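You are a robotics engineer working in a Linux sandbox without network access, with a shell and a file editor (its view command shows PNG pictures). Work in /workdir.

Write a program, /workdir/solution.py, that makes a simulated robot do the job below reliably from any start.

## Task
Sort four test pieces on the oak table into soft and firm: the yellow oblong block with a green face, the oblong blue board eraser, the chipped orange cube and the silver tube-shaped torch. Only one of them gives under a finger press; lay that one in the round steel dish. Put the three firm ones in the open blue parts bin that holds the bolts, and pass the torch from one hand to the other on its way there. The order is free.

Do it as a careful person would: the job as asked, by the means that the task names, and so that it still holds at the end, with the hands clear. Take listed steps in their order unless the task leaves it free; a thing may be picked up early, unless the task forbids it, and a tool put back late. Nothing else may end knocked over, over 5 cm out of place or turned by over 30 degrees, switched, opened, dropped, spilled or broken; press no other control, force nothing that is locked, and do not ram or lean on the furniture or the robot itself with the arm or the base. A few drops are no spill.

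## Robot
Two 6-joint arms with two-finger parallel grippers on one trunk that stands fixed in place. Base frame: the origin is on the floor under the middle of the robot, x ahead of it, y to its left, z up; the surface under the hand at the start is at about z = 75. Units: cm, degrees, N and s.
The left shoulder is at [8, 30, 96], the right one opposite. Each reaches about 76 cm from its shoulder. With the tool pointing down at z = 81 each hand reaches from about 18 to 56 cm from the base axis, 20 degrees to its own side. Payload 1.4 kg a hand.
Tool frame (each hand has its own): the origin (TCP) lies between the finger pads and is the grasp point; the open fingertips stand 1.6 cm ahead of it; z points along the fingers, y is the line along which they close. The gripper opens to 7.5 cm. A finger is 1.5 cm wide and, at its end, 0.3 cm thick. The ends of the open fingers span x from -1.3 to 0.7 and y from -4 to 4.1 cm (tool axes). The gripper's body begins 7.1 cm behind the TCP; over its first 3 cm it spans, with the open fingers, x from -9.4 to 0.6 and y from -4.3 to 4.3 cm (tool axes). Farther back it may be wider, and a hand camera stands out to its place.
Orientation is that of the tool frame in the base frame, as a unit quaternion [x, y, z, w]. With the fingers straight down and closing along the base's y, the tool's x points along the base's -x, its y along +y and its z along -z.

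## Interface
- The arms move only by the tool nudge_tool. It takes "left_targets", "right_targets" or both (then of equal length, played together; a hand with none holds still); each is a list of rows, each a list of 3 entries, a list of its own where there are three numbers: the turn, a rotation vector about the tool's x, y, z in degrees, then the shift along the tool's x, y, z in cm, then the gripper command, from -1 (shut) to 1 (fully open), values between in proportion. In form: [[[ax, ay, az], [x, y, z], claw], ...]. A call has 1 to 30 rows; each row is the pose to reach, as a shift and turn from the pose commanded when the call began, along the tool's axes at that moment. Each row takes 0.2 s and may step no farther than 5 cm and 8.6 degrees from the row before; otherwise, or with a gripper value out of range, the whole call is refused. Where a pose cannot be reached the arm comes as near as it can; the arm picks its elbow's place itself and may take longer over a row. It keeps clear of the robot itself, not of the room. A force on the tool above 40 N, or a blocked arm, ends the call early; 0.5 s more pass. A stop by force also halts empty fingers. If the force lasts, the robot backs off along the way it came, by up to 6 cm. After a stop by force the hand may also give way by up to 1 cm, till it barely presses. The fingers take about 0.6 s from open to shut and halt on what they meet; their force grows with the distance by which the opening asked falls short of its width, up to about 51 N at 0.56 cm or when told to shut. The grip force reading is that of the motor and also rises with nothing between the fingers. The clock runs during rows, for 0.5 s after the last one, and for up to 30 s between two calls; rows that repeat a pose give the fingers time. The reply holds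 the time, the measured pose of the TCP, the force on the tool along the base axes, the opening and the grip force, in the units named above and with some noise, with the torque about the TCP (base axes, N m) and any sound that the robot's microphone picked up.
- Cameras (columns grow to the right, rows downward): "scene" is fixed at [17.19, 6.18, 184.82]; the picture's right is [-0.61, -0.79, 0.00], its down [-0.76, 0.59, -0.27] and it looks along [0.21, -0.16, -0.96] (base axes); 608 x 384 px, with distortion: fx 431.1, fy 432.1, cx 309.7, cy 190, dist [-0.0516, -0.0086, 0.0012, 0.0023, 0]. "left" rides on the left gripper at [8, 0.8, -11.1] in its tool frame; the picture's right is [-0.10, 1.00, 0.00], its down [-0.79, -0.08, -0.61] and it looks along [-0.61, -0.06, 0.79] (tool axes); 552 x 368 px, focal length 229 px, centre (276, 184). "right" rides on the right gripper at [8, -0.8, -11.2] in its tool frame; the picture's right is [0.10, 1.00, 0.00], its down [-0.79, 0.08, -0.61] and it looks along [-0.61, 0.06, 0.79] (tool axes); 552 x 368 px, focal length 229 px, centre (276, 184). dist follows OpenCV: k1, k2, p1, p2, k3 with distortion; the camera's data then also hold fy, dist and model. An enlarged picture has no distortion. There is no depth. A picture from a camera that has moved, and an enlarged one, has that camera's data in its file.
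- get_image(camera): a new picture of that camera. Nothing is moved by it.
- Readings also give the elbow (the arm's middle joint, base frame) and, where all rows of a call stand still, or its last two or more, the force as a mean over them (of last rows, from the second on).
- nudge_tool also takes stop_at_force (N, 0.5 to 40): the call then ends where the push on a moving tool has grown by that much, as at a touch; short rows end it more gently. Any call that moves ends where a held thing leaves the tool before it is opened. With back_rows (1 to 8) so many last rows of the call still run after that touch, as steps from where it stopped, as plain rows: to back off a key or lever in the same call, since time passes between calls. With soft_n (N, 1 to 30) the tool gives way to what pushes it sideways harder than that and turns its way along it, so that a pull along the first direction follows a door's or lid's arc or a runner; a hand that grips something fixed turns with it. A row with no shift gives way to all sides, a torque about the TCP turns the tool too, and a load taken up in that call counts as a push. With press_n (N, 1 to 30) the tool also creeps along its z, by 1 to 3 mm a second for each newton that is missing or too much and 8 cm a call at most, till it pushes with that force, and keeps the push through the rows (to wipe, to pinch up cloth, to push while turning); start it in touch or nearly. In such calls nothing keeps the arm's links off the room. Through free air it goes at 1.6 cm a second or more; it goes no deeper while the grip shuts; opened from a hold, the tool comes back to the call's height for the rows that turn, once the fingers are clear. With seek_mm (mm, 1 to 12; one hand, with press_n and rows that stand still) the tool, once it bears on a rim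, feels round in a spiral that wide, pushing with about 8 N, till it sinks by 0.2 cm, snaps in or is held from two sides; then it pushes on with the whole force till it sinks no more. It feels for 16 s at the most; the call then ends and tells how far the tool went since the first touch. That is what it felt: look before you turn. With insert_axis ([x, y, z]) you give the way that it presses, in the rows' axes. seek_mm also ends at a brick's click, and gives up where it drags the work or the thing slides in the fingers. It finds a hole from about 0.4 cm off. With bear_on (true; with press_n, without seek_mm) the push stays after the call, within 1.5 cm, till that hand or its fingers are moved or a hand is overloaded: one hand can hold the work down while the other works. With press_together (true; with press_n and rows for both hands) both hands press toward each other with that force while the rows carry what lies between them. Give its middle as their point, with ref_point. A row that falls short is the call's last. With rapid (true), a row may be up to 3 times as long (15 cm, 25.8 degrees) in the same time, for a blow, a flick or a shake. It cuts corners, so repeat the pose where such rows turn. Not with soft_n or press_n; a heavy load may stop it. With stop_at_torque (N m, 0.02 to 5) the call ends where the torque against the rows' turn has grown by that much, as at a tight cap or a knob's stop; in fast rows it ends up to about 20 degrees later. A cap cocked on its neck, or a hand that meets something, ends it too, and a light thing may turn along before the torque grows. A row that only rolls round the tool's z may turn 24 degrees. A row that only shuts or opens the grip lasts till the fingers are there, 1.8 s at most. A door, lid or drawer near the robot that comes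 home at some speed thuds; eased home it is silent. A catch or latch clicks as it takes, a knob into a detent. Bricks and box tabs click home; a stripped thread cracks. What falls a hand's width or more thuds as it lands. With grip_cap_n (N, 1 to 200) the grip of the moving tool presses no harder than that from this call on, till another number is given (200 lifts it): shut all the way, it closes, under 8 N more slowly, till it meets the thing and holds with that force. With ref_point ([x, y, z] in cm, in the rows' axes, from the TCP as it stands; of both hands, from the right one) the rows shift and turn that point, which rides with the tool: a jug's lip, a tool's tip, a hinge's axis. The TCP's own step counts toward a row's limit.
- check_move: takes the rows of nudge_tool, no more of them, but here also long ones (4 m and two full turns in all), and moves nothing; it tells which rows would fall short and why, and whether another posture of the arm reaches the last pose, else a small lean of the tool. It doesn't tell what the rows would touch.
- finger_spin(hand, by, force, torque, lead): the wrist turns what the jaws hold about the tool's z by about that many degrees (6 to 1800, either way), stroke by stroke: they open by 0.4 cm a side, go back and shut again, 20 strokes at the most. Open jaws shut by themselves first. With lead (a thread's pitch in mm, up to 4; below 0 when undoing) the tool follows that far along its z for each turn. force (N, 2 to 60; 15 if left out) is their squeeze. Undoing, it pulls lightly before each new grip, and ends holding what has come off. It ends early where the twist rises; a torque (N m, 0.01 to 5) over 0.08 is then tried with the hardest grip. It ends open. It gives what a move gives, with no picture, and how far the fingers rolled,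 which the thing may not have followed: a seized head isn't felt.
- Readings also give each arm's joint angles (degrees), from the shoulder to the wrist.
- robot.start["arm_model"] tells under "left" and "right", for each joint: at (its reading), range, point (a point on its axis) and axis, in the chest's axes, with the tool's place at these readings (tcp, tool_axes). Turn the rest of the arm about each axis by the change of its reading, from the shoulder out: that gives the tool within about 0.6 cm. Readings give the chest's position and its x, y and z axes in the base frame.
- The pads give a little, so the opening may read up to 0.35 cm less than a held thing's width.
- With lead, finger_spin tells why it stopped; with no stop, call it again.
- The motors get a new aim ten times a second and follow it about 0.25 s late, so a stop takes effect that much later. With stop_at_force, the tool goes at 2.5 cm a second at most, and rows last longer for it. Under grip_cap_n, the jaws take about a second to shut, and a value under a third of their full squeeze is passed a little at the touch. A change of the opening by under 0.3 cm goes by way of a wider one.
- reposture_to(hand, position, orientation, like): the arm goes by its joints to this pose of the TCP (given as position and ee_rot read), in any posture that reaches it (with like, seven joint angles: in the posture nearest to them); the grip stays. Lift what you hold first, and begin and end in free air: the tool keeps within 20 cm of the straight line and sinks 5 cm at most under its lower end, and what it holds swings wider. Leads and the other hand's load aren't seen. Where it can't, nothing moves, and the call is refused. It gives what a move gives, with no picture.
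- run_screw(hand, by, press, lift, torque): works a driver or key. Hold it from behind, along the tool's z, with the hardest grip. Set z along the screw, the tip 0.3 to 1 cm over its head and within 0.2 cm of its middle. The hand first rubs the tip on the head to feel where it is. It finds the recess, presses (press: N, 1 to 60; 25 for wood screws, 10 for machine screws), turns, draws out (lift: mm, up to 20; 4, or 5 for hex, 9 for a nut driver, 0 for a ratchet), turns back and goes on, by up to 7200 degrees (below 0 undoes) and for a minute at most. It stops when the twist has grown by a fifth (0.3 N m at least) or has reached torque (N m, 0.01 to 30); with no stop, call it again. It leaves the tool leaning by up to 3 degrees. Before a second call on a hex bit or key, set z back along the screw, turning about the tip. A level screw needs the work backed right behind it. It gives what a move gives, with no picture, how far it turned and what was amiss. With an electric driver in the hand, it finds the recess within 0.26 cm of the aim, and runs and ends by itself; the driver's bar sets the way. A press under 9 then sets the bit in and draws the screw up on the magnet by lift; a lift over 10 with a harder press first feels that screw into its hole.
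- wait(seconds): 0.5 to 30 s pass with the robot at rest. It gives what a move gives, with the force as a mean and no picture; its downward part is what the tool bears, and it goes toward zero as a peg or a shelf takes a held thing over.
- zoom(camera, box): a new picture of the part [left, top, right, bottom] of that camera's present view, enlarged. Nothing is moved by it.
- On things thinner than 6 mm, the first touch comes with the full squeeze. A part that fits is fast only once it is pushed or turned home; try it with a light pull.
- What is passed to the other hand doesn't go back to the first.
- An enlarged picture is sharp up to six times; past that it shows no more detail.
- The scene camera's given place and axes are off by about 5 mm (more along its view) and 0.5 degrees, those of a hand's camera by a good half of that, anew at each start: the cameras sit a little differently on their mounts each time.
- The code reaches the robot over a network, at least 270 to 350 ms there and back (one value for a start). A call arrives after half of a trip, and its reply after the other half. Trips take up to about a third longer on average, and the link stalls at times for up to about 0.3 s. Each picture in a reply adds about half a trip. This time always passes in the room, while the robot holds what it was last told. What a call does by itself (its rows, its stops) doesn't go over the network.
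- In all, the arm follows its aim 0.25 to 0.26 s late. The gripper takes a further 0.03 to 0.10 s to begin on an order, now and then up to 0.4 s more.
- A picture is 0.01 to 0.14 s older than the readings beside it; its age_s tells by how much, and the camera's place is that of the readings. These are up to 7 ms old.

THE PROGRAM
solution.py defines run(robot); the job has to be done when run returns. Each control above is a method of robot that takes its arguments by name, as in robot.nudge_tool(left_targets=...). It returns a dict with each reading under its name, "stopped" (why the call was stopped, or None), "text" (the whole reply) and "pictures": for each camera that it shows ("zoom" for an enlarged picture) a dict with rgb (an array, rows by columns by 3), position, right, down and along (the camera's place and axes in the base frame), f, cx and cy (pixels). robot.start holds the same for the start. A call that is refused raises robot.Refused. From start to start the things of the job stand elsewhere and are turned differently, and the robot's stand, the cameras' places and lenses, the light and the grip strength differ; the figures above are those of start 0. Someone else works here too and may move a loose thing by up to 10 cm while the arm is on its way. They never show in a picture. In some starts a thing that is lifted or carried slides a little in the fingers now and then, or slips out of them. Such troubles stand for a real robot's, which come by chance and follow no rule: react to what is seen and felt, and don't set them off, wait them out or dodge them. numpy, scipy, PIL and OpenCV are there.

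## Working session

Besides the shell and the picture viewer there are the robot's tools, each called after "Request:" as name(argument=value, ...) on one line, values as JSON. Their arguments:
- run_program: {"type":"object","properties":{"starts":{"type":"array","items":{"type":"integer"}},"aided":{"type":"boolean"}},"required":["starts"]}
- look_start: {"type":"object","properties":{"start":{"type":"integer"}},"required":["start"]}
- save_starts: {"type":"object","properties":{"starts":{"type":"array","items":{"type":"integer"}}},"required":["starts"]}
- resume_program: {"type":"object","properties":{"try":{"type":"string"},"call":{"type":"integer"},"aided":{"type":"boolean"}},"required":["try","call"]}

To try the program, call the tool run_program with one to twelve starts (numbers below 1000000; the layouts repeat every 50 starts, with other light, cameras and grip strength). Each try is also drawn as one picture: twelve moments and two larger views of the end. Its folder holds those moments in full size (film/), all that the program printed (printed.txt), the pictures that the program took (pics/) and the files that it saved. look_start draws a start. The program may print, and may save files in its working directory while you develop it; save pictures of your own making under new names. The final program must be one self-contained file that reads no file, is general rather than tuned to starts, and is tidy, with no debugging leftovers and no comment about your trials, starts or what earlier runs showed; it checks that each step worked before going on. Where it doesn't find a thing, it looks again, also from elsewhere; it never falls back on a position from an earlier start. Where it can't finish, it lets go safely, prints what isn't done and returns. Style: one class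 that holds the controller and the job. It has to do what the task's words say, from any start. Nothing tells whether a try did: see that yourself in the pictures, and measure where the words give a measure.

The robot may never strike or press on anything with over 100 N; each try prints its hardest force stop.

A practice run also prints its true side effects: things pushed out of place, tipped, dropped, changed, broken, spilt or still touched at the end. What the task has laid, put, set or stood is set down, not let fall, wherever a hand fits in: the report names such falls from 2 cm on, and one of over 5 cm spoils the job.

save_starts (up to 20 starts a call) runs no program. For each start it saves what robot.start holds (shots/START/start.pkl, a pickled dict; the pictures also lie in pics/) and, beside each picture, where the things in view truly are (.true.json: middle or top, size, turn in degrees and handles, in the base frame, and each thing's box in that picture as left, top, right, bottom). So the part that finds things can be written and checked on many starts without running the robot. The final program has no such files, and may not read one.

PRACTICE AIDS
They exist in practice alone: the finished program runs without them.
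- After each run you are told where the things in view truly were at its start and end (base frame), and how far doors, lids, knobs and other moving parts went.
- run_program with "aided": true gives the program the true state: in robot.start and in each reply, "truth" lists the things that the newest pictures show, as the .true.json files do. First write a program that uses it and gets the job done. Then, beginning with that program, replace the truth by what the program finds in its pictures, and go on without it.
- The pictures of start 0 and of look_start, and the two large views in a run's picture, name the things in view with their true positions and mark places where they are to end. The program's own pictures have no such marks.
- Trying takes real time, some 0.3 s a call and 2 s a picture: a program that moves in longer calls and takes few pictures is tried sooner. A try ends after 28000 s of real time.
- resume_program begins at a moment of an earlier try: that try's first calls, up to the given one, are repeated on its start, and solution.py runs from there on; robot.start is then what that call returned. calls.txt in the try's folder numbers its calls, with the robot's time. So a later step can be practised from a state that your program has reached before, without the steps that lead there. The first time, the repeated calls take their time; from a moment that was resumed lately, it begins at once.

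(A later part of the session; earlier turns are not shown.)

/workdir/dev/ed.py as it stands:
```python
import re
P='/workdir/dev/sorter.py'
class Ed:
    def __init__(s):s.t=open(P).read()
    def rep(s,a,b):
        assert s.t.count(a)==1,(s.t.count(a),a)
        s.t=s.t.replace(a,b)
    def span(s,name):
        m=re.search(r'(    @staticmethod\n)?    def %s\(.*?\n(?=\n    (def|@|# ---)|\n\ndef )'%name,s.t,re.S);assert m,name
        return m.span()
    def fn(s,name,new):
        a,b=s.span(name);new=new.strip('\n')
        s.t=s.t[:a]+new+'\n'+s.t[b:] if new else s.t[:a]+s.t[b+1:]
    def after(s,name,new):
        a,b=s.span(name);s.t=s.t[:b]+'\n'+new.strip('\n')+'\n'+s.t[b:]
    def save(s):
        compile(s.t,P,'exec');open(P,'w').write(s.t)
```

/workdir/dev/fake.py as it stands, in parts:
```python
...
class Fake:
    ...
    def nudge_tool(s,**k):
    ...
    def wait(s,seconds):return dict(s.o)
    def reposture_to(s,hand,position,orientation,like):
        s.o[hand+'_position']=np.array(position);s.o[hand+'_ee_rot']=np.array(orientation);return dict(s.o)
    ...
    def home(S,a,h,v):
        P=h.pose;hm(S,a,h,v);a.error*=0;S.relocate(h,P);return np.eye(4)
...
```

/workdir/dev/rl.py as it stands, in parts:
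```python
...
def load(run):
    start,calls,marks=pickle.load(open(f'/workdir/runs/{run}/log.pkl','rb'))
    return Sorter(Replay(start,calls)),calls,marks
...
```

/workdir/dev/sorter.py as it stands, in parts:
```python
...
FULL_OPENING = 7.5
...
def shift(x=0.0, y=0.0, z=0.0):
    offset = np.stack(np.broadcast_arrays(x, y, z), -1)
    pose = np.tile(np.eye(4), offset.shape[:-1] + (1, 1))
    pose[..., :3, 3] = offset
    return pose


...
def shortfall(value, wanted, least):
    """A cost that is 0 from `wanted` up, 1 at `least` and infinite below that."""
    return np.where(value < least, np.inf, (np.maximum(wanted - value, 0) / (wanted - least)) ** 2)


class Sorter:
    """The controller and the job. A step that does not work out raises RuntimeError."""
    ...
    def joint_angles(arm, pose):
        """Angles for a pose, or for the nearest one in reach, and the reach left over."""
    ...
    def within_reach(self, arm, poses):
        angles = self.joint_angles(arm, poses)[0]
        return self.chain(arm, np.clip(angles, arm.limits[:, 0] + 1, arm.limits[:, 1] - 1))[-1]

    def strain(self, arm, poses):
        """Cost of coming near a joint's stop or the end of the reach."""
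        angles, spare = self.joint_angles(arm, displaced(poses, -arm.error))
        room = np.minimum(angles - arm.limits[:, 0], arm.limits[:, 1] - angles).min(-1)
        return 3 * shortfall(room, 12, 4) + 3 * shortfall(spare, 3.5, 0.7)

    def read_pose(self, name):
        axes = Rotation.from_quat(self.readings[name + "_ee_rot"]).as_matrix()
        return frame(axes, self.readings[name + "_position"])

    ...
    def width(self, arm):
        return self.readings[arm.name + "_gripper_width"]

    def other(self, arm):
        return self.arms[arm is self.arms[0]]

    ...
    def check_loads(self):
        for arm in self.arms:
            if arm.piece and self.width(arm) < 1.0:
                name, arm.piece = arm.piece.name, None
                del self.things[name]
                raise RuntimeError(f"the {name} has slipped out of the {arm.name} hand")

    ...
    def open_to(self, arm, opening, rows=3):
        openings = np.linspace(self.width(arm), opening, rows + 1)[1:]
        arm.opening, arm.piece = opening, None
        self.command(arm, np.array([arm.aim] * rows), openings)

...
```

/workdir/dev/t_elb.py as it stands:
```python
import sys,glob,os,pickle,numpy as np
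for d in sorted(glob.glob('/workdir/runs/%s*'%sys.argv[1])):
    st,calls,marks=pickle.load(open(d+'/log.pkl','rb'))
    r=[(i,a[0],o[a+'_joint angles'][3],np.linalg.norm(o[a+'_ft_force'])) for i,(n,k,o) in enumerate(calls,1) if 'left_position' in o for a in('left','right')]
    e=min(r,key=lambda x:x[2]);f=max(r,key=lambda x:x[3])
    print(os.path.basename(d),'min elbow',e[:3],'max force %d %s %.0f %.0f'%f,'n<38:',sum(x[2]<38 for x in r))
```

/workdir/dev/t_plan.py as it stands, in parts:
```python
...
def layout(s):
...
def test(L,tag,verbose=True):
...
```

```bash
cd /workdir; cat dev/fake.py; cat dev/t_plan.py; cd dev; python t_elb.py 012
```

```text
# kinematic stand-in for the robot, to catch coding errors
import sys;sys.path.insert(0,'/workdir/dev')
import pickle,os,numpy as np,cv2
from scipy.spatial.transform import Rotation as Rot
class Fake:
    Refused=ValueError
    def __init__(s,n):
        s.start=pickle.load(open(f'/workdir/shots/{n}/start.pkl','rb'));s.o={k:v for k,v in s.start.items() if k not in('pictures','arm_model')};s.w=iter([6,4.5,5.5,3,3,3,3,3,3,3,3,5,5,5]+[3]*100)
    def nudge_tool(s,**k):
        for h in('left','right'):
            if h+'_targets' in k:
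                rows=k[h+'_targets'];assert len(rows)<=30
                a=[[0,0,0],[0,0,0]]
                for r in rows:
                    assert np.linalg.norm(np.subtract(r[1],a[1]))<=5 and (Rot.from_rotvec(r[0],degrees=True)*Rot.from_rotvec(a[0],degrees=True).inv()).magnitude()<0.15;a=r
                R=Rot.from_quat(s.o[h+'_ee_rot']);s.o[h+'_position']=s.o[h+'_position']+R.apply(a[1]);s.o[h+'_ee_rot']=(R*Rot.from_rotvec(a[0],degrees=True)).as_quat()
                if 'grip_cap_n' in k:s.o[h+'_gripper_width']=next(s.w)
                elif a[2]>-1:s.o[h+'_gripper_width']=(a[2]+1)*3.75
                s.o['time_s']+=len(rows)*.2+.9
        return dict(s.o)
    def wait(s,seconds):return dict(s.o)
    def reposture_to(s,hand,position,orientation,like):
        s.o[hand+'_position']=np.array(position);s.o[hand+'_ee_rot']=np.array(orientation);return dict(s.o)
    def zoom(s,camera,box):return dict(stopped=None,pictures={'zoom':s.start['pictures']['scene']})
    def get_image(s,camera):
        c=dict(s.start['pictures'][camera]);R=Rot.from_quat(s.o[camera+'_ee_rot'])*Rot.from_quat(s.start[camera+'_ee_rot']).inv()
        c['position']=s.o[camera+'_position']+R.apply(c['position']-s.start[camera+'_position'])
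        for k in('right','down','along'):c[k]=R.apply(c[k])
        return dict(stopped=None,pictures={camera:c})
def patch(sorter,out):
    C=sorter.Sorter;cf,ch,lay,lf,hm=C.confirm,C.check_hold,C.lay,C.look_for,C.check_home
    def confirm(S,a,p):
        try:cf(S,a,sorter.at_pose(p,p.pose))
        except RuntimeError:pass
        return np.eye(4)
    def hold(S,a):
        g=a.grip;r=ch(S,a);a.grip=g;a.piece.pose=S.true_pose(a)@np.linalg.inv(g);return 0,r[1]
    def home(S,a,h,v):
        P=h.pose;hm(S,a,h,v);a.error*=0;S.relocate(h,P);return np.eye(4)
    def lay2(S,a,h):
        p=a.piece;g=S.lay_pose(a,p,a.grip,S.spots(p,h))[1];lay(S,a,h);p.pose=g@np.linalg.inv(a.grip);p.home=h.name;S.things[p.name]=p
    def look(S,n,v):
        k=S.things.get(n);lf(S,n,v)
        if k:S.things[n]=k
    C.confirm,C.check_hold,C.lay,C.look_for,C.check_home=confirm,hold,lay2,look,home
if __name__=='__main__':
    import wrap;os.makedirs('/tmp/f',exist_ok=True);os.chdir('/tmp/f');wrap.main(Fake(sys.argv[1]),patch)
import sys,os,time;sys.path.insert(0,'dev')
from sorter import *;from truth import *
np.set_printoptions(precision=1,suppress=True,linewidth=170)
NM={'sponge':'sponge','eraser':'board eraser','cube':'chipped orange cube','torch':'torch'}
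def layout(s):
    L={}
    for t in json.load(open(f'shots/{s}/pics/000_scene.true.json'))['things']:
        if t['name']=='parts dish':L['dish']=(*t['top'][:2],0)
        if t['name']=='blue parts bin' and 'top' in t:L['bin']=(*t['top'][:2],0)
    T=truth(s)
    for n in NM:
        t=T[NM[n]];y=t.get('yaw')
        if y is None:
            k=np.array(t['corners']);e=max([k[1]-k[0],k[2]-k[1]],key=lambda v:np.hypot(*v[:2]));y=np.degrees(np.arctan2(e[1],e[0]))
        L[n]=(*t['centre'][:2],y)
    return L
D=pickle.load(open('shots/0/start.pkl','rb'))
def world(L):
    S=Sorter(Record(start=D))
    S.things={n:Record(name=n,size=SIZES[n],home=None,pose=shift(x,y,75+(1.94 if n=='torch' else SIZES[n][2]/2))@turn('z',a)@turn('y',-3*(n=='torch'))) for n,(x,y,a) in L.items()}
    S.clutter=np.zeros((680,1040),np.float32);S.top=np.ones((680,1040),np.uint8);S.top[:int((L['bin'][0]-30-10)*8)]=0
    S.bolts=np.zeros((180,120),np.uint8)
    for x in(-4.6,-1.4,1.8,5):
        i=int((x+9)*10);S.bolts[i-7:i+7,30:90]=1;S.bolts[i-11:i+11,81:90]=1
    return S
def gd(g):return f"s{g[0,3]:.1f} lean{np.degrees(np.arcsin(g[0,2]*-np.sign(g[0,0]))):.0f}{'f' if g[0,0]>0 else ''}"
def pd(T,home):
    l=np.linalg.inv(home.pose)@T;return f"{np.r_[l[:2,3],T[2,3]]} {Rotation.from_matrix(l[:3,:3]).as_euler('ZYX',degrees=True).round(0)}"
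def test(L,tag,verbose=True):
    S=world(L);out=[]
    for n in PIECES:
        t0=time.time();p=S.things[n];home=S.things['dish' if n=='sponge' else 'bin']
        pl=S.plan_relay(p) if n=='torch' else S.plan_carry(p,home,S.arms)
        out.append(pl.cost)
        if not np.isfinite(pl.cost):print(tag,n,'NO PLAN',np.array(L[n]),L['bin'],np.array(L['dish']));continue
        arm,g=pl.arm,pl.grip;o=f'{tag} {n} {pl.cost:.1f} {arm.name} {gd(g)} take {S.take_pose(arm,p,g)[0]:.1f}'
        if n=='torch':
            tk=S.other(arm);ms=[(c+m[0],m,g2) for c,g2 in S.taker_grips(tk,p)[:14] for m in [S.plan_meeting(arm,p,g,g2)]];_,m,g2=min(ms,key=lambda m:m[0])
            if m[1] is None: print(o,'no meeting in top');continue
            o+=f" meet {m[0]:.1f} {m[1][:3,3]} z{m[1][:3,2]} -> {gd(g2)}";arm,g=tk,g2
        c,goal=S.lay_pose(arm,p,g,S.spots(p,home));T=goal@np.linalg.inv(g)
        if verbose:print(o,f'lay {c:.1f}',pd(T,home),f'gap {S.clearance(goal,S.hand_balls(S.release_opening(p)),n):.1f} t{time.time()-t0:.0f}')
        if n=='torch':
            l=np.linalg.inv(home.pose)@T;T=home.pose@shift(l[0,3],4.6,77.24-home.pose[2,3])@turn('z',0 if l[0,0]>0 else 180)@turn('y',-3)
        S.things[n]=Record(name=n,size=p.size,pose=T,home=home.name)
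    return out
if __name__=='__main__':
    for s in sys.argv[1:]:test(layout(s),s)
012_start10 min elbow (181, 'l', 37.1) max force 144 r 56 15 n<38: 1
012_start12 min elbow (147, 'r', 37.7) max force 196 l 44 14 n<38: 2
012_start13 min elbow (184, 'l', 47.4) max force 188 l 48 14 n<38: 0
012_start14 min elbow (134, 'r', 41.1) max force 138 r 44 13 n<38: 0
012_start3 min elbow (31, 'r', 25.1) max force 28 r 26 22 n<38: 9
012_start7 min elbow (171, 'r', 43.8) max force 218 l 54 14 n<38: 0
012_start8 min elbow (24, 'r', 44.9) max force 61 l 52 12 n<38: 0
012_start9 min elbow (185, 'l', 41.0) max force 143 r 50 17 n<38: 0
```

```bash
cd /workdir; dev/L 012_start3 0 70
```

```text
 0 0.0 survey
 1 4.7 travel l [17.41 54.48 99.01] miss [0.1 -0.2 -0.3 -0.5 0.4 -0.1] lag [0. 0. 0.] n 1 Fz 0.7
 2 8.6 travel r [17.41 -54.46 99.01] miss [0.2 -0.3 -0. 0. 0.1 0.6] lag [0. 0. 0.] n 1 Fz 2.1
 6 8.6 look l [-0.43 0.39 0.36 0.77 0.68 -7.31] [117 127] [0, 1]
 6 8.6 look r [-0.49 -0.25 0.3 0.02 3.17 0.75] [125 126] [1, 1]
 6 8.6 dish [59.75 -22.5 77.1] -2 14.8 0.7 [59.7, -22.2, 77.1] -63.0 0
 6 8.6 bin [54.94 2.88 79.5] -1 14.0 0.89 [55.0, 3.0, 79.5] -90.0 0
 6 8.6 eraser [35.06 14. 76.5] 46 5.0 0.74 [35.3, 14.0, 76.5] -135.0 0
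 6 8.6 torch [48.94 29.44 76.94] -1 4.4 0.68 [49.0, 29.4, 77.2] -1.0 0
 6 8.6 cube [43.69 -7.94 76.5] -75 3.0 0.78 [43.9, -7.8, 76.5] -165.0 0
 6 8.6 sponge [31.63 -11.63 76.6] -1 6.6 0.93 [32.0, -11.6, 76.6] 
 7 8.6 fit sponge [0.06 -0.12 0. 0. 0. -1.3] [0.95]
 7 8.6 plan_carry sponge 1.4 right [1.3 0. 0.8] [0.34 0. -0.94]
 7 8.6 pick right sponge [1.3 0. 0.8]
 8 21.4 travel r [32.99 -11.81 84.4] miss [0.1 -0.1 0.3 0.5 -0.3 0.1] lag [0. 0. 0.] n 1 Fz 1.8
 10 22.7 look r [-0.22 -1.19 -0.23 -3.12 2.6 0.3] [108 120] [2, 2]
 10 22.7 fit sponge [-0.13 0.05 0. 0. 0. -0.6] [0.95]
 11 25.4 glide r [32.86 -11.76 81.2] miss [0.3 -0.1 0.4 -0.1 -0.5 -0.] lag [0. 0. 0.] n 1 Fz 1.0
 11 25.4 settle r [32.86 -11.76 81.2] miss [0.3 -0.1 0.4 -0.1 -0.5 -0.] lag [0. 0. 0.] n 0 Fz 1.0
 13 26.7 look r [-0.17 -1.24 -0.23 -3.22 2.54 0.24] [117 124] [3, 3]
 13 26.7 fit sponge [0.25 0.01 0. 0. 0. 0.] [0.95]
 13 26.7 settle r [33.11 -11.76 81.2] miss [0.1 -0.1 0.3 -0.4 -0.5 -0.1] lag [0. 0. 0.] n 0 Fz 1.3
 14 29.8 glide r [33.11 -11.76 77.4] miss [0.3 0.1 0.4 0.2 -0.6 -0.] lag [0. 0. 0.] n 1 Fz 1.4
 15 31.2 settle r [33.11 -11.76 77.4] miss [-0. -0. 0. -0. -0.1 0.1] lag [-0.2 -0.1 -0.3] n 1 Fz 1.6
 16 33.3 squeeze r 4 5.81 3.2 [33.07 -11.73 77.42] [32.0, -11.5, 76.6] 
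 17 35.1 squeeze r 14 4.37 6.6 [33.11 -11.75 77.43] [32.0, -11.5, 76.6] 
 18 36.1 squeeze r 4 4.03 7.9 [33.09 -11.71 77.43] [32.0, -11.5, 76.6] 
 19 38.1 INHAND r [1.62 0.07 0.55] [1.48 0. 0.34] 4.03
 19 38.1 glide r [33.11 -11.76 81.9] miss [-0.5 -0.4 -0.8 -0.7 1.1 0.1] lag [-0.2 -0.1 -0.3] n 1 Fz -3.4 [31.4, -11.9, 80.1] 
 19 38.1 settle r [33.11 -11.76 81.9] miss [-0.5 -0.4 -0.8 -0.7 1.1 0.1] lag [-0.2 -0.1 -0.3] n 0 Fz -3.4 [31.4, -11.9, 80.1] 
 21 39.4 look r [-0.25 -1.17 -0.2 -3.19 2.65 0.24] [116 120] [3, 3]
 22 39.4 fit sponge [0.05 -0. -0.51 -0. -0. 0.] [0.93, 0.0]
 22 39.4 lay right dish
 23 46.7 INHAND r [4.34 0.88 1.55] [1.61 0. 0.84] 4.03
 23 46.7 travel r [60.97 -22.34 88.34] miss [-0.3 0.1 -0.1 -0.4 0.3 -0.4] lag [-0.2 -0.1 -0.3] n 1 Fz -2.8 [57.2, -21.7, 85.3] 
 26 49.3 look r [-1.54 -0.6 -0.75 -1.06 3.66 0.54] [122 128] [3, 3]
 27 49.3 fit sponge [0.01 0. -0.01 -0. -0.6 -0.] [0.93, 0.0]
 27 49.3 fit dish [-0.5 -0.02 0.19 0. 0. 0.] [0.83]
 28 52.5 INHAND r [3.53 0.2 1.43] [1.6 -0. 0.86] 4.03
 28 52.5 settle r [60.97 -22.34 88.34] miss [-1. 0. -0.1 0.6 0.1 0.4] lag [-0.1 -0.2 -0.4] n 1 Fz -4.2 [57.3, -22.4, 85.7] 
 29 53.4 INHAND r [0.97 0.19 -0.43] [1.6 -0. 0.86] 4.03
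 29 53.4 STOPPED stopped in row 1 (right hand): the force on the tool passed its limit at 40 N (the readings are from after the stop); the commanded pose is now the measured one
 29 53.4 PRINT Trying again: the right hand was stopped: stopped in row 1 (right hand): the force on the tool passed its limit at 40 N (the readings are from after the stop); the commanded pose is now
 29 53.4 recover
 31 57.6 STOPPED stopped (right hand): the force on the tool passed its limit at 40 N (the readings are from after the stop); the commanded pose is now the measured one
 34 60.3 look r [-2.01 -0.72 -0.58 -1. 3.9 0.53] [120 123] [3, 3]
 35 60.3 fit sponge [-0.03 -0. 0.1 0. -0.6 -0.] [0.93, 0.0]
 35 60.3 lay right dish
 36 64.3 INHAND r [-0.51 0.18 0.06] [1.59 -0. 0.76] 4.03
 36 64.3 EXTRA [('stops so far', '2, the hardest at 40 N')]
 36 64.3 travel r [60.87 -22.35 88.84] miss [-1.4 -0.2 -2.6 -0.5 4.5 -0.1] lag [0. 0. 0.] n 1 Fz 0.4 [60.1, -22.2, 86.4] 
 39 67.0 look r [-1.06 -0.71 -0.73 -0.9 3.67 0.53] [123 132] [3, 3]
 40 67.0 fit sponge [0.1 -0. -0.14 0. 0.6 -0.] [0.91, 0.0]
 40 67.0 fit dish [-0.44 -0.02 0.12 0. 0. 0.] [0.82]
 41 70.2 INHAND r [1.45 0.13 0.52] [1.54 -0. 0.92] 4.03
 41 70.2 EXTRA [('stops so far', '2, the hardest at 40 N')]
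 42 71.6 EXTRA [('stops so far', '2, the hardest at 40 N')]
 42 71.6 settle r [60.87 -22.35 88.84] miss [0.1 -0. -0.2 0. 0.2 0.1] lag [1.3 0.2 2.8] n 2 Fz -3.0 [60.0, -22.3, 87.5] 
 43 73.6 EXTRA [('stops so far', '2, the hardest at 40 N')]
 43 73.6 glide r [60.87 -22.35 84.34] miss [-0.3 -0.1 -0. -0. 0.3 0.1] lag [1.3 0.2 2.8] n 1 Fz 0.4 [59.7, -22.4, 83.2] 
 45 75.0 look r [-0.76 -0.73 -0.78 -1.06 3.85 0.38] [118 123] [3, 3]
 46 75.0 fit sponge [-0.01 0. 0.01 -0. 0.6 0.] [0.88, 0.0]
 46 75.0 fit dish [-0.44 -0.02 0.06 0. 0. 0.] [0.81]
 46 75.0 settle r [60.87 -22.35 84.34] miss [-0. -0.1 -0.1 -0.2 0.5 -0.] lag [1.3 0.2 2.8] n 0 Fz 0.2 [59.7, -22.4, 83.2] 
 47 78.3 EXTRA [('stops so far', '2, the hardest at 40 N')]
 47 78.3 glide r [60.87 -22.35 82.84] miss [-0.4 -0.2 -0. -0.3 0.2 -0.1] lag [1.3 0.2 2.8] n 1 Fz -0.6 [59.4, -22.4, 81.7] 
 48 80.0 EXTRA [('stops so far', '2, the hardest at 40 N')]
 48 80.0 glide r [60.87 -22.35 81.44] miss [-0.1 -0.1 0.8 0. -0.7 -0.] lag [1.5 0.3 2.8] n 1 Fz 0.9 [59.8, -22.4, 81.2] 
 49 82.0 EXTRA [('stops so far', '2, the hardest at 40 N')]
 49 82.0 glide r [60.87 -22.35 80.44] miss [0.1 -0. 1.1 0. -1.4 0.1] lag [1.6 0.4 2.4] n 1 Fz 1.1 [60.0, -22.2, 80.5] 
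 50 83.8 EXTRA [('stops so far', '2, the hardest at 40 N')]
 50 83.8 glide r [60.87 -22.35 79.54] miss [-0.2 -0. 0.9 -0. -0.2 0.1] lag [1.5 0.4 2.4] n 1 Fz 1.0 [59.6, -22.2, 79.5] 
 51 85.6 EXTRA [('stops so far', '2, the hardest at 40 N')]
 51 85.6 glide r [60.87 -22.35 78.74] miss [-0.3 -0. 0.7 -0.1 0.1 0.2] lag [1.7 0.4 2.4] n 1 Fz 1.8 [59.6, -22.2, 78.6] 
 52 87.5 EXTRA [('stops so far', '2, the hardest at 40 N')]
 52 87.5 glide r [60.87 -22.35 77.94] miss [-0. -0. 1. -0. -0.1 0.1] lag [1.8 0.4 2.4] n 1 Fz 0.7 [59.8, -22.2, 78.2] 
 53 89.3 EXTRA [('stops so far', '2, the hardest at 40 N')]
 53 89.3 glide r [60.87 -22.35 77.14] miss [0.2 -0. 1.5 0. -0.8 -0.] lag [1.8 0.4 2.4] n 1 Fz 2.8 [60.0, -22.2, 78.1] 
 54 91.1 INHAND r [1.23 0.18 -0.19] [1.55 -0. 0.9] 4.03
 54 91.1 EXTRA [('stops so far', '2, the hardest at 40 N')]
 54 91.1 glide r [60.87 -22.35 76.34] miss [0.3 0. 2. 0.1 -1.1 0.1] lag [1.7 0.4 2.4] n 1 Fz 3.4 [60.1, -22.2, 78.0] 
 55 92.9 EXTRA [('stops so far', '2, the hardest at 40 N')]
 55 92.9 glide r [60.87 -22.35 75.54] miss [0.4 0.1 2.7 0.2 -1.2 0.] lag [1.5 0.4 2.4] n 1 Fz 4.7 [60.1, -22.1, 78.0] 
 55 92.9 lower r [60.87 -22.35 79.84] miss [0.4 0.1 -1.6 0.2 -1.2 0.] lag [1.3 0.3 2.4] n 9 Fz 4.7 [60.1, -22.1, 78.0] 
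 56 95.8 EXTRA [('stops so far', '2, the hardest at 40 N')]
 56 95.8 open_to r 7.5 7.49 0.0 [61.38 -22.33 78.6] [60.4, -22.1, 78.0] 
 57 99.1 EXTRA [('stops so far', '2, the hardest at 40 N')]
 57 99.1 survey
 58 104.1 EXTRA [('stops so far', '2, the hardest at 40 N')]
 58 104.1 travel r [17.41 -54.46 99.01] miss [-0.4 -0.3 1.1 -0.7 4. 0.4] lag [0. 0. 0.] n 1 Fz 0.5
 62 104.1 dish [59.75 -22.5 77.1] -2 14.8 0.34 [59.7, -22.2, 77.1] -63.0 0
 62 104.1 bin [54.94 2.88 79.5] -1 14.0 0.9 [55.0, 3.0, 79.5] -90.0 0
 62 104.1 eraser [35.06 14. 76.5] 46 5.0 0.74 [35.3, 14.0, 76.5] -135.0 0
 62 104.1 torch [48.94 29.44 76.94] -1 4.4 0.69 [49.0, 29.4, 77.2] -1.0 0
 62 104.1 cube [43.75 -7.88 76.5] -74 3.0 0.78 [43.9, -7.8, 76.5] -165.0 0
 62 104.1 sponge [60.31 -22.25 78.] 10 6.6 0.74 dish [60.3, -22.1, 78.0] 
 63 104.1 fit cube [0.04 -0.07 0. 0. 0. -1.2] [0.85]
 63 104.1 plan_carry cube 1.7 right [0. 0. 0.7] [0.67 0. -0.74]
 63 104.1 pick right cube [0. 0. 0.7]
 64 116.8 EXTRA [('stops so far', '2, the hardest at 40 N')]
 64 116.8 travel r [43.69 -7.94 84.2] miss [-1.5 -0.5 -0.7 -1.2 3.7 -0.6] lag [0. 0. 0.] n 1 Fz 1.1
 66 118.1 look r [0.23 -1.08 -0.24 -1.64 3.53 0.25] [112 115] [4, 3]
 66 118.1 fit cube [0.01 0.06 0. 0. 0. 0.6] [0.84]
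 67 120.8 EXTRA [('stops so far', '2, the hardest at 40 N')]
 67 120.8 glide r [43.75 -7.94 81.] miss [-1.4 -0.5 -0.4 -0.8 3.3 -0.4] lag [0. 0. 0.] n 1 Fz 2.1
 68 122.5 EXTRA [('stops so far', '2, the hardest at 40 N')]
 69 123.9 EXTRA [('stops so far', '2, the hardest at 40 N')]
 69 123.9 settle r [43.75 -7.94 81.] miss [-0.1 0.1 -0.1 0.3 0.3 0.3] lag [1.8 0.5 0.7] n 2 Fz 0.8
```

```bash
cd /workdir; python - <<'E'
import pickle,numpy as np
st,calls,marks=pickle.load(open('runs/012_start3/log.pkl','rb'))
for i in range(22,37):
    n,k,o=calls[i-1]
    kk={a:(len(b),np.round(b[-1][0],1),np.round(b[-1][1],1)) if 'targets' in a else b for a,b in k.items()}
    print(i,n,kk)
    if 'right_position' in o:print('    ',o['time_s'],o['right_position'],o['right_ee_rot'],o['right_joint angles'],o['right_ft_force'],o['stopped'])
print(calls[31][2]['text'])
for i,(n,k,o) in enumerate(calls,1):
    if n=='reposture_to':print(i,k,o[k['hand']+'_position'],o[k['hand']+'_ee_rot'],o['stopped'])
E
```

```text
22 zoom {'camera': 'scene', 'box': [208, 155, 363, 253]}
23 nudge_tool {'right_targets': (24, array([ -3.6,  -0. , -10.1]), array([-29. ,  -8.6,   4.2]))}
     46.7 [60.95, -21.04, 88.42] [-0.055, 0.979, 0.033, 0.194] [8.6, 63.6, 0.0, 29.8, 63.9, 88.3, 2.4] [-11.7, -1.7, -2.8] None
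24 wait {'seconds': 0.5}
     48.0 [61.04, -21.05, 88.61] [-0.055, 0.978, 0.033, 0.197] [8.6, 63.6, 0.0, 29.5, 64.0, 88.4, 2.4] [-10.1, -1.0, -2.7] None
25 wait {'seconds': 0.5}
     49.3 [61.05, -21.06, 88.61] [-0.055, 0.978, 0.033, 0.197] [8.6, 63.6, 0.0, 29.5, 64.0, 88.4, 2.4] [-9.2, -1.3, -2.3] None
26 get_image {'camera': 'right'}
27 zoom {'camera': 'scene', 'box': [267, 249, 433, 354]}
28 nudge_tool {'right_targets': (4, array([ 1.8, -0.8, -0.7]), array([-0.6, -0.8, -0. ]))}
     52.5 [61.53, -21.73, 88.99] [-0.061, 0.977, 0.023, 0.204] [8.1, 65.1, 0.0, 25.7, 65.5, 89.2, 1.1] [-21.6, -2.6, -4.2] None
29 nudge_tool {'right_targets': (6, array([-0.,  0.,  0.]), array([ 0.9, -0. ,  4.2]))}
     53.4 [59.95, -21.93, 86.18] [-0.061, 0.985, 0.021, 0.16] [8.2, 66.3, 0.0, 28.9, 66.3, 89.1, 1.1] [12.2, 1.7, 0.8] stopped in row 1 (right hand): the force on the tool passed its limit at 40 N (the readings are from after the stop); the commanded pose is now the measured one
30 wait {'seconds': 2}
     56.2 [60.36, -21.86, 87.33] [-0.061, 0.983, 0.022, 0.174] [8.1, 65.3, 0.0, 28.4, 66.1, 89.1, 1.1] [-9.0, -0.6, -2.4] None
31 reposture_to {'hand': 'right', 'position': [60.36, -21.86, 88.83], 'like': [8.1, 65.3, 0.0, 28.4, 66.1, 89.1, 1.1], 'orientation': [-0.060976528553890706, 0.9826217634176156, 0.021991534888288446, 0.17393304866191772]}
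     57.6 [58.61, -22.04, 85.76] [-0.062, 0.99, 0.018, 0.126] [8.2, 68.5, 0.0, 25.1, 71.8, 89.1, 1.2] [-11.5, -1.8, -4.9] stopped (right hand): the force on the tool passed its limit at 40 N (the readings are from after the stop); the commanded pose is now the measured one
32 wait {'seconds': 0.5}
     58.9 [57.86, -22.13, 84.76] [-0.063, 0.992, 0.016, 0.107] [8.2, 68.9, 0.0, 26.6, 72.2, 89.1, 1.2] [-7.1, -0.9, -4.4] None
33 wait {'seconds': 0.5}
     60.3 [57.86, -22.13, 84.77] [-0.063, 0.992, 0.016, 0.107] [8.2, 68.9, 0.0, 26.6, 72.2, 89.1, 1.2] [-5.8, -1.4, -4.4] None
34 get_image {'camera': 'right'}
35 zoom {'camera': 'scene', 'box': [252, 244, 413, 345]}
36 nudge_tool {'right_targets': (8, array([ 0.8, -8.8, -0. ]), array([-2.6, -0.1,  0.3]))}
     64.3 [61.49, -21.81, 86.86] [-0.058, 0.976, 0.018, 0.211] [8.3, 60.7, 0.0, 39.2, 55.6, 89.9, 1.4] [15.3, 2.7, 0.4] None
time_s: 58.9
left_position: [17.46, 54.25, 98.74]
left_ee_rot: [-0.535, 0.839, 0.054, 0.083]
left_ft_force: [-0.5, 0.1, 0.7]
left_mean force: [0.38, -0.24, -0.16]
left_ft_torque: [0.01, -0.02, -0.01]
left_gripper_width: 7.49
left_finger_force: 0.1
left_joint angles: [-64.7, -1.8, 0.0, 103.8, 66.6, 90.1, 0.2]
left_elbow: [6.51, 31.01, 122.39]
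right_position: [57.86, -22.13, 84.76]
right_ee_rot: [-0.063, 0.992, 0.016, 0.107]
right_ft_force: [-7.1, -0.9, -4.4]
right_mean force: [-5.71, -0.86, -4.29]
right_ft_torque: [0.01, 0.08, -0.06]
right_gripper_width: 4.03
right_finger_force: 7.8
right_joint angles: [8.2, 68.9, 0.0, 26.6, 72.2, 89.1, 1.2]
right_elbow: [32.3, -26.19, 105.51]
chest position: [0.0, 0.01, 96.01]
chest axes: [[1.0, 0.0, 0.0], [0.0, 1.0, 0.0], [0.0, 0.0, 1.0]]
stops so far: 2, the hardest at 40 N
31 {'hand': 'right', 'position': [60.36, -21.86, 88.83], 'like': [8.1, 65.3, 0.0, 28.4, 66.1, 89.1, 1.1], 'orientation': [-0.060976528553890706, 0.9826217634176156, 0.021991534888288446, 0.17393304866191772]} [58.61, -22.04, 85.76] [-0.062, 0.99, 0.018, 0.126] stopped (right hand): the force on the tool passed its limit at 40 N (the readings are from after the stop); the commanded pose is now the measured one
101 {'hand': 'right', 'position': [49.9, 4.4, 80.98], 'like': [30.9, 54.2, 0.0, 75.1, 20.3, 54.2, -50.2], 'orientation': [0.6581296643170641, -0.6451271025600399, -0.25104946161638764, -0.2960583292368555]} [49.43, 4.12, 79.54] [0.658, -0.65, -0.254, -0.284] None
```

```bash
cd /workdir; python - <<'E'
import sys;sys.path.insert(0,'dev')
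import pickle,numpy as np,glob
from sorter import *
rows=[]
for d in sorted(glob.glob('runs/01[02]*')):
    st,calls,marks=pickle.load(open(d+'/log.pkl','rb'))
    S=Sorter(Record(start=st))
    for n,k,o in calls:
        if 'left_position' in o:
            S.readings=o
            for a in S.arms:
                ang,sp=S.joint_angles(a,S.read_pose(a.name))
                rows.append((o[a.name+'_joint angles'][3],ang[2],sp,np.linalg.norm(o[a.name+'_ft_force'])))
r=np.array(rows)
print(S.arms[0].links,S.arms[0].limits)
for lo in range(24,70,4):
    m=(r[:,0]>=lo)&(r[:,0]<lo+4)
    if m.any():print(lo,m.sum(),r[m].mean(0).round(2),r[m,3].max().round(1))
E
```

```text
[26.39471349 25.2232373   7.39664178] [[-160.5         160.5       ]
 [ -87.86946845  118.13053155]
 [ -11.96697896  161.03302104]
 [ -73.68304755  102.31695245]
 [ -88.           88.        ]
 [-118.          118.        ]]
24 11 [26.28 17.21  0.54 10.85] 22.2
28 12 [29.9  19.06  0.7  10.71] 12.7
32 4 [35.05 21.38  0.9   7.5 ] 11.1
36 21 [38.38 26.1   1.35  7.52] 16.0
40 35 [42.21 29.92  1.78  5.78] 14.9
44 50 [46.1  32.71  2.09  6.91] 16.2
48 75 [50.21 37.05  2.69  5.35] 16.8
52 100 [54.02 40.6   3.21  5.07] 15.0
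56 121 [58.1  45.    3.94  3.85] 13.2
60 102 [61.98 48.56  4.57  3.73] 14.5
64 61 [65.59 51.98  5.22  4.13] 10.8
68 35 [70.13 56.6   6.17  3.91] 9.4
```

```bash
cd /workdir/dev; python - <<'E'
from ed import Ed
e=Ed()
e.rep("-1, 0.96))","-1, 0.93))")
e.rep("np.clip(angles, arm.limits[:, 0] + 1, arm.limits[:, 1] - 1)","np.clip(angles, arm.limits[:, 0] + 2, arm.limits[:, 1] - 2)")
e.rep("return 3 * shortfall(room, 12, 4) + 3 * shortfall(spare, 3.5, 0.7)","return 3 * shortfall(room, 12, 4) + 3 * shortfall(spare, 4, 1.4 - 0.7 * self.leeway)")
e.rep("""        costs = costs + np.maximum(self.strain(arm, poses), self.strain(arm, shift(z=3.5) @ poses))
""","""        low, near, high = (self.strain(arm, shift(z=height) @ poses) for height in (0, 3.5, 8))
        costs = costs + np.maximum(low, near) + 0.5 * np.minimum(high, 5)
""")
e.fn('command','''
    def command(self, arm, poses, openings=None, **options):
        """One call that takes a hand through commanded poses."""
        steps = np.linalg.inv(arm.aim) @ poses
        openings = np.broadcast_to(arm.opening if openings is None else openings, len(steps))
        rows = [[Rotation.from_matrix(step[:3, :3]).as_rotvec(degrees=True).tolist(),
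                 step[:3, 3].tolist(), float(np.clip(2 * opening / FULL_OPENING - 1, -1, 1))]
                for step, opening in zip(steps, openings)]
        reply = self.robot.nudge_tool(**{arm.name + "_targets": rows}, **options)
        arm.aim = poses[-1]
        self.take_reply(reply, [arm])
''')
e.fn('check_loads','''
    def take_reply(self, reply, arms):
        """Keeps the readings of a call, and raises if it was stopped or a piece has slipped out."""
        self.readings = reply
        trouble = reply["stopped"] or next((key for key in reply if "out of reach" in key), None)
        for arm in arms:
            if trouble:
                arm.aim, arm.halted = self.read_pose(arm.name), True
        for arm in self.arms:
            if arm.piece and self.width(arm) < 1.0:
                trouble = f"the {arm.piece.name} has slipped out of the {arm.name} hand"
                self.things.pop(arm.piece.name, None)
                arm.piece = None
        if trouble:
            raise RuntimeError(trouble)
''')
e.fn('regain_aim','''
    def regain_aim(self, arm):
        """Commands a known pose after a stop, which leaves the aim somewhere on the way."""
        pose = self.within_reach(arm, shift(z=1.5) @ self.read_pose(arm.name))
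        arm.halted, arm.lag = False, np.zeros(6)
        reply = self.robot.reposture_to(
            hand=arm.name, position=pose[:3, 3].tolist(), like=list(self.readings[arm.name + "_joint angles"]),
            orientation=Rotation.from_matrix(pose[:3, :3]).as_quat().tolist())
        arm.aim = pose
        self.take_reply(reply, [arm])
''')
e.rep("""            self.readings = self.robot.wait(seconds=0.5)
            self.check_loads()
""","""            self.take_reply(self.robot.wait(seconds=0.5), [arm])
""")
e.rep("""        self.readings = self.robot.wait(seconds=2)
        self.check_loads()
""","""        self.take_reply(self.robot.wait(seconds=2), self.arms)
""")
e.rep("""                self.open_to(arm, np.clip(self.width(arm) + 1, 4.5, FULL_OPENING))
""","""                least = FULL_OPENING if self.other(arm).piece else 4.5
                self.open_to(arm, np.clip(self.width(arm) + 1, least, FULL_OPENING))
""")
e.rep("for height, move in ((9, self.travel), (4.5, self.glide)):","for height, move in ((max(home.size[2], 6) if home else 6, self.travel), (4.5, self.glide)):")
e.save()
E
cd /workdir; for s in 3 10 12; do python dev/t_plan.py $s; done; cd dev; python fake.py 53
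```

```text
3 sponge 1.9 right s1.3 lean28 take 0.9 lay 0.6 [ 0.  0. 78.] [10.  0.  0.] gap 1.4 t1
3 cube 2.7 left s0.0 lean20 take 2.5 lay 0.1 [-7.2 -1.  76.8] [0. 0. 0.] gap 1.0 t1
3 torch 8.4 left s1.0 lean10 take 0.0 meet 3.9 [36.9  0.4 88.1] z[ 0.4 -0.9 -0.3] -> s-3.5 lean30 lay 3.2 [ 0.   2.7 78.9] [ 0.  0. 24.] gap 1.0 t6
3 eraser 2.5 left s-1.7 lean28 take 0.0 lay 1.9 [ 1.  -1.  78.6] [ 0.  0. -8.] gap 0.7 t2
10 sponge 1.0 right s0.0 lean35 take 0.0 lay 0.5 [ 0.  0. 78.] [-20.   0.   0.] gap 1.8 t0
10 cube 0.2 left s0.0 lean10 take 0.0 lay 0.1 [-7.2 -1.  76.8] [0. 0. 0.] gap 1.1 t0
10 torch 7.6 left s-3.5 lean10f take 0.0 meet 2.5 [38.9  1.9 85.1] z[ 0.6 -0.7 -0.5] -> s1.0 lean40f lay 3.3 [ 0.   2.7 78.9] [180.  -4. -24.] gap 1.2 t7
10 eraser 2.0 left s0.0 lean28 take 0.0 lay 1.9 [ 1.  -1.  78.6] [ 0.  0. -8.] gap 0.7 t2
12 sponge 0.7 right s0.0 lean28 take 0.0 lay 0.5 [ 0.  0. 78.] [30.  0.  0.] gap 1.9 t0
12 cube 0.9 left s0.0 lean28 take 0.0 lay 0.7 [-7.2 -1.5 76.8] [0. 0. 0.] gap 0.7 t1
12 torch 8.1 left s1.0 lean10 take 0.0 meet 2.8 [44.8  0.6 85.1] z[ 0.6 -0.7 -0.5] -> s-3.5 lean40 lay 3.6 [ 0.   2.2 78.9] [ 0.  0. 16.] gap 1.0 t7
12 eraser 3.4 left s0.0 lean48 take 0.0 lay 2.2 [ 1.  -1.  78.3] [-10.   0.   0.] gap 0.6 t2
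All four pieces are sorted.
```

```bash
cd /workdir; cat > dev/t_plan2.py <<'E'
import sys;sys.path.insert(0,'dev')
from t_plan import *
for s in sys.argv[1:]:
    L=layout(s);print(s,np.array(test(L,s,False)),' '.join(f"{n[0]}({v[0]:.0f},{v[1]:.0f},{v[2]:.0f})" for n,v in L.items()),flush=True)
E
(python dev/t_plan2.py 0 1 2 3 4 5 6 7 8 9 > /tmp/a.txt &  python dev/t_plan2.py 10 11 12 13 14 15 16 17 18 19 > /tmp/b.txt; wait); cat /tmp/a.txt /tmp/b.txt
```

```text
0 [0.5 0.2 8.2 2.5] d(56,-29,0) b(55,3,0) s(30,-25,-106) e(33,-1,-142) c(26,-10,-11) t(48,24,147)
1 [0.5 0.2 8.2 2.5] d(56,-18,0) b(55,3,0) s(33,-18,115) e(38,9,99) c(31,-2,-117) t(51,19,-143)
2 [4.  0.5 9.  4.3] d(72,-13,0) b(60,8,0) s(34,-13,106) e(44,3,-86) c(37,3,46) t(38,28,36)
3 [1.9 2.7 8.4 2.5] d(60,-22,0) b(55,3,0) s(32,-12,177) e(35,14,-135) c(44,-8,-165) t(49,29,-1)
4 [0.5 2.6 7.5 2.5] d(52,-24,0) b(50,-2,0) s(34,-17,-165) e(28,15,109) c(22,-15,-121) t(43,22,85)
5 [0.5 3.7 9.9 3. ] d(53,-24,0) b(60,8,0) s(36,-10,-122) e(34,10,-117) c(54,-3,-120) t(48,28,-104)
6 [1.6 0.8 8.6 3.6] d(66,-25,0) b(60,-2,0) s(47,-26,120) e(38,-0,52) c(42,-14,48) t(42,12,-21)
7 [0.7 0.2 7.7 3.2] d(61,-34,0) b(55,-2,0) s(38,-20,139) e(28,0,-83) c(35,-4,178) t(44,22,-100)
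8 [0.5 0.8 8.4 3.5] d(53,-16,0) b(50,8,0) s(33,-6,-167) e(24,16,85) c(41,-10,-92) t(47,25,98)
9 [0.6 0.2 8.2 2.5] d(56,-17,0) b(55,3,0) s(41,-29,-96) e(31,2,-107) c(41,-8,8) t(39,24,81)
10 [1.  0.2 7.6 2. ] d(60,-17,0) b(55,8,0) s(40,-22,170) e(33,18,-101) c(27,-4,90) t(43,33,136)
11 [0.5 2.1 7.5 5.9] d(39,-16,0) b(50,3,0) s(32,-30,-172) e(25,10,28) c(22,-1,68) t(35,32,-66)
12 [0.7 0.9 8.1 3.4] d(58,-16,0) b(60,3,0) s(41,-15,94) e(37,4,-71) c(33,-6,177) t(46,29,-42)
13 [0.5 0.2 8.4 3.6] d(53,-18,0) b(55,8,0) s(34,-24,109) e(31,8,-172) c(30,-4,-91) t(51,28,42)
14 [0.5 0.2 8.7 2. ] d(55,-18,0) b(55,8,0) s(35,-12,-98) e(29,12,-90) c(33,2,143) t(44,25,-27)
15 [0.6 0.2 7.7 3.2] d(57,-22,0) b(55,-2,0) s(33,-34,-118) e(29,2,76) c(39,-6,-50) t(50,21,124)
16 [0.6 0.8 8.4 3.6] d(57,-25,0) b(60,-2,0) s(36,-30,-115) e(41,7,19) c(41,-12,127) t(52,24,-101)
17 [2.1 0.8 8.4 2.5] d(57,-21,0) b(55,3,0) s(30,-23,-166) e(37,5,-88) c(38,-13,115) t(43,22,-36)
18 [1.2 0.9 7.7 3.4] d(64,-20,0) b(60,3,0) s(48,-13,-106) e(39,13,28) c(39,-0,9) t(46,30,82)
19 [1.5 0.9 7.8 3.4] d(68,-25,0) b(60,3,0) s(37,-15,173) e(37,10,-77) c(35,-2,-165) t(45,32,174)
```

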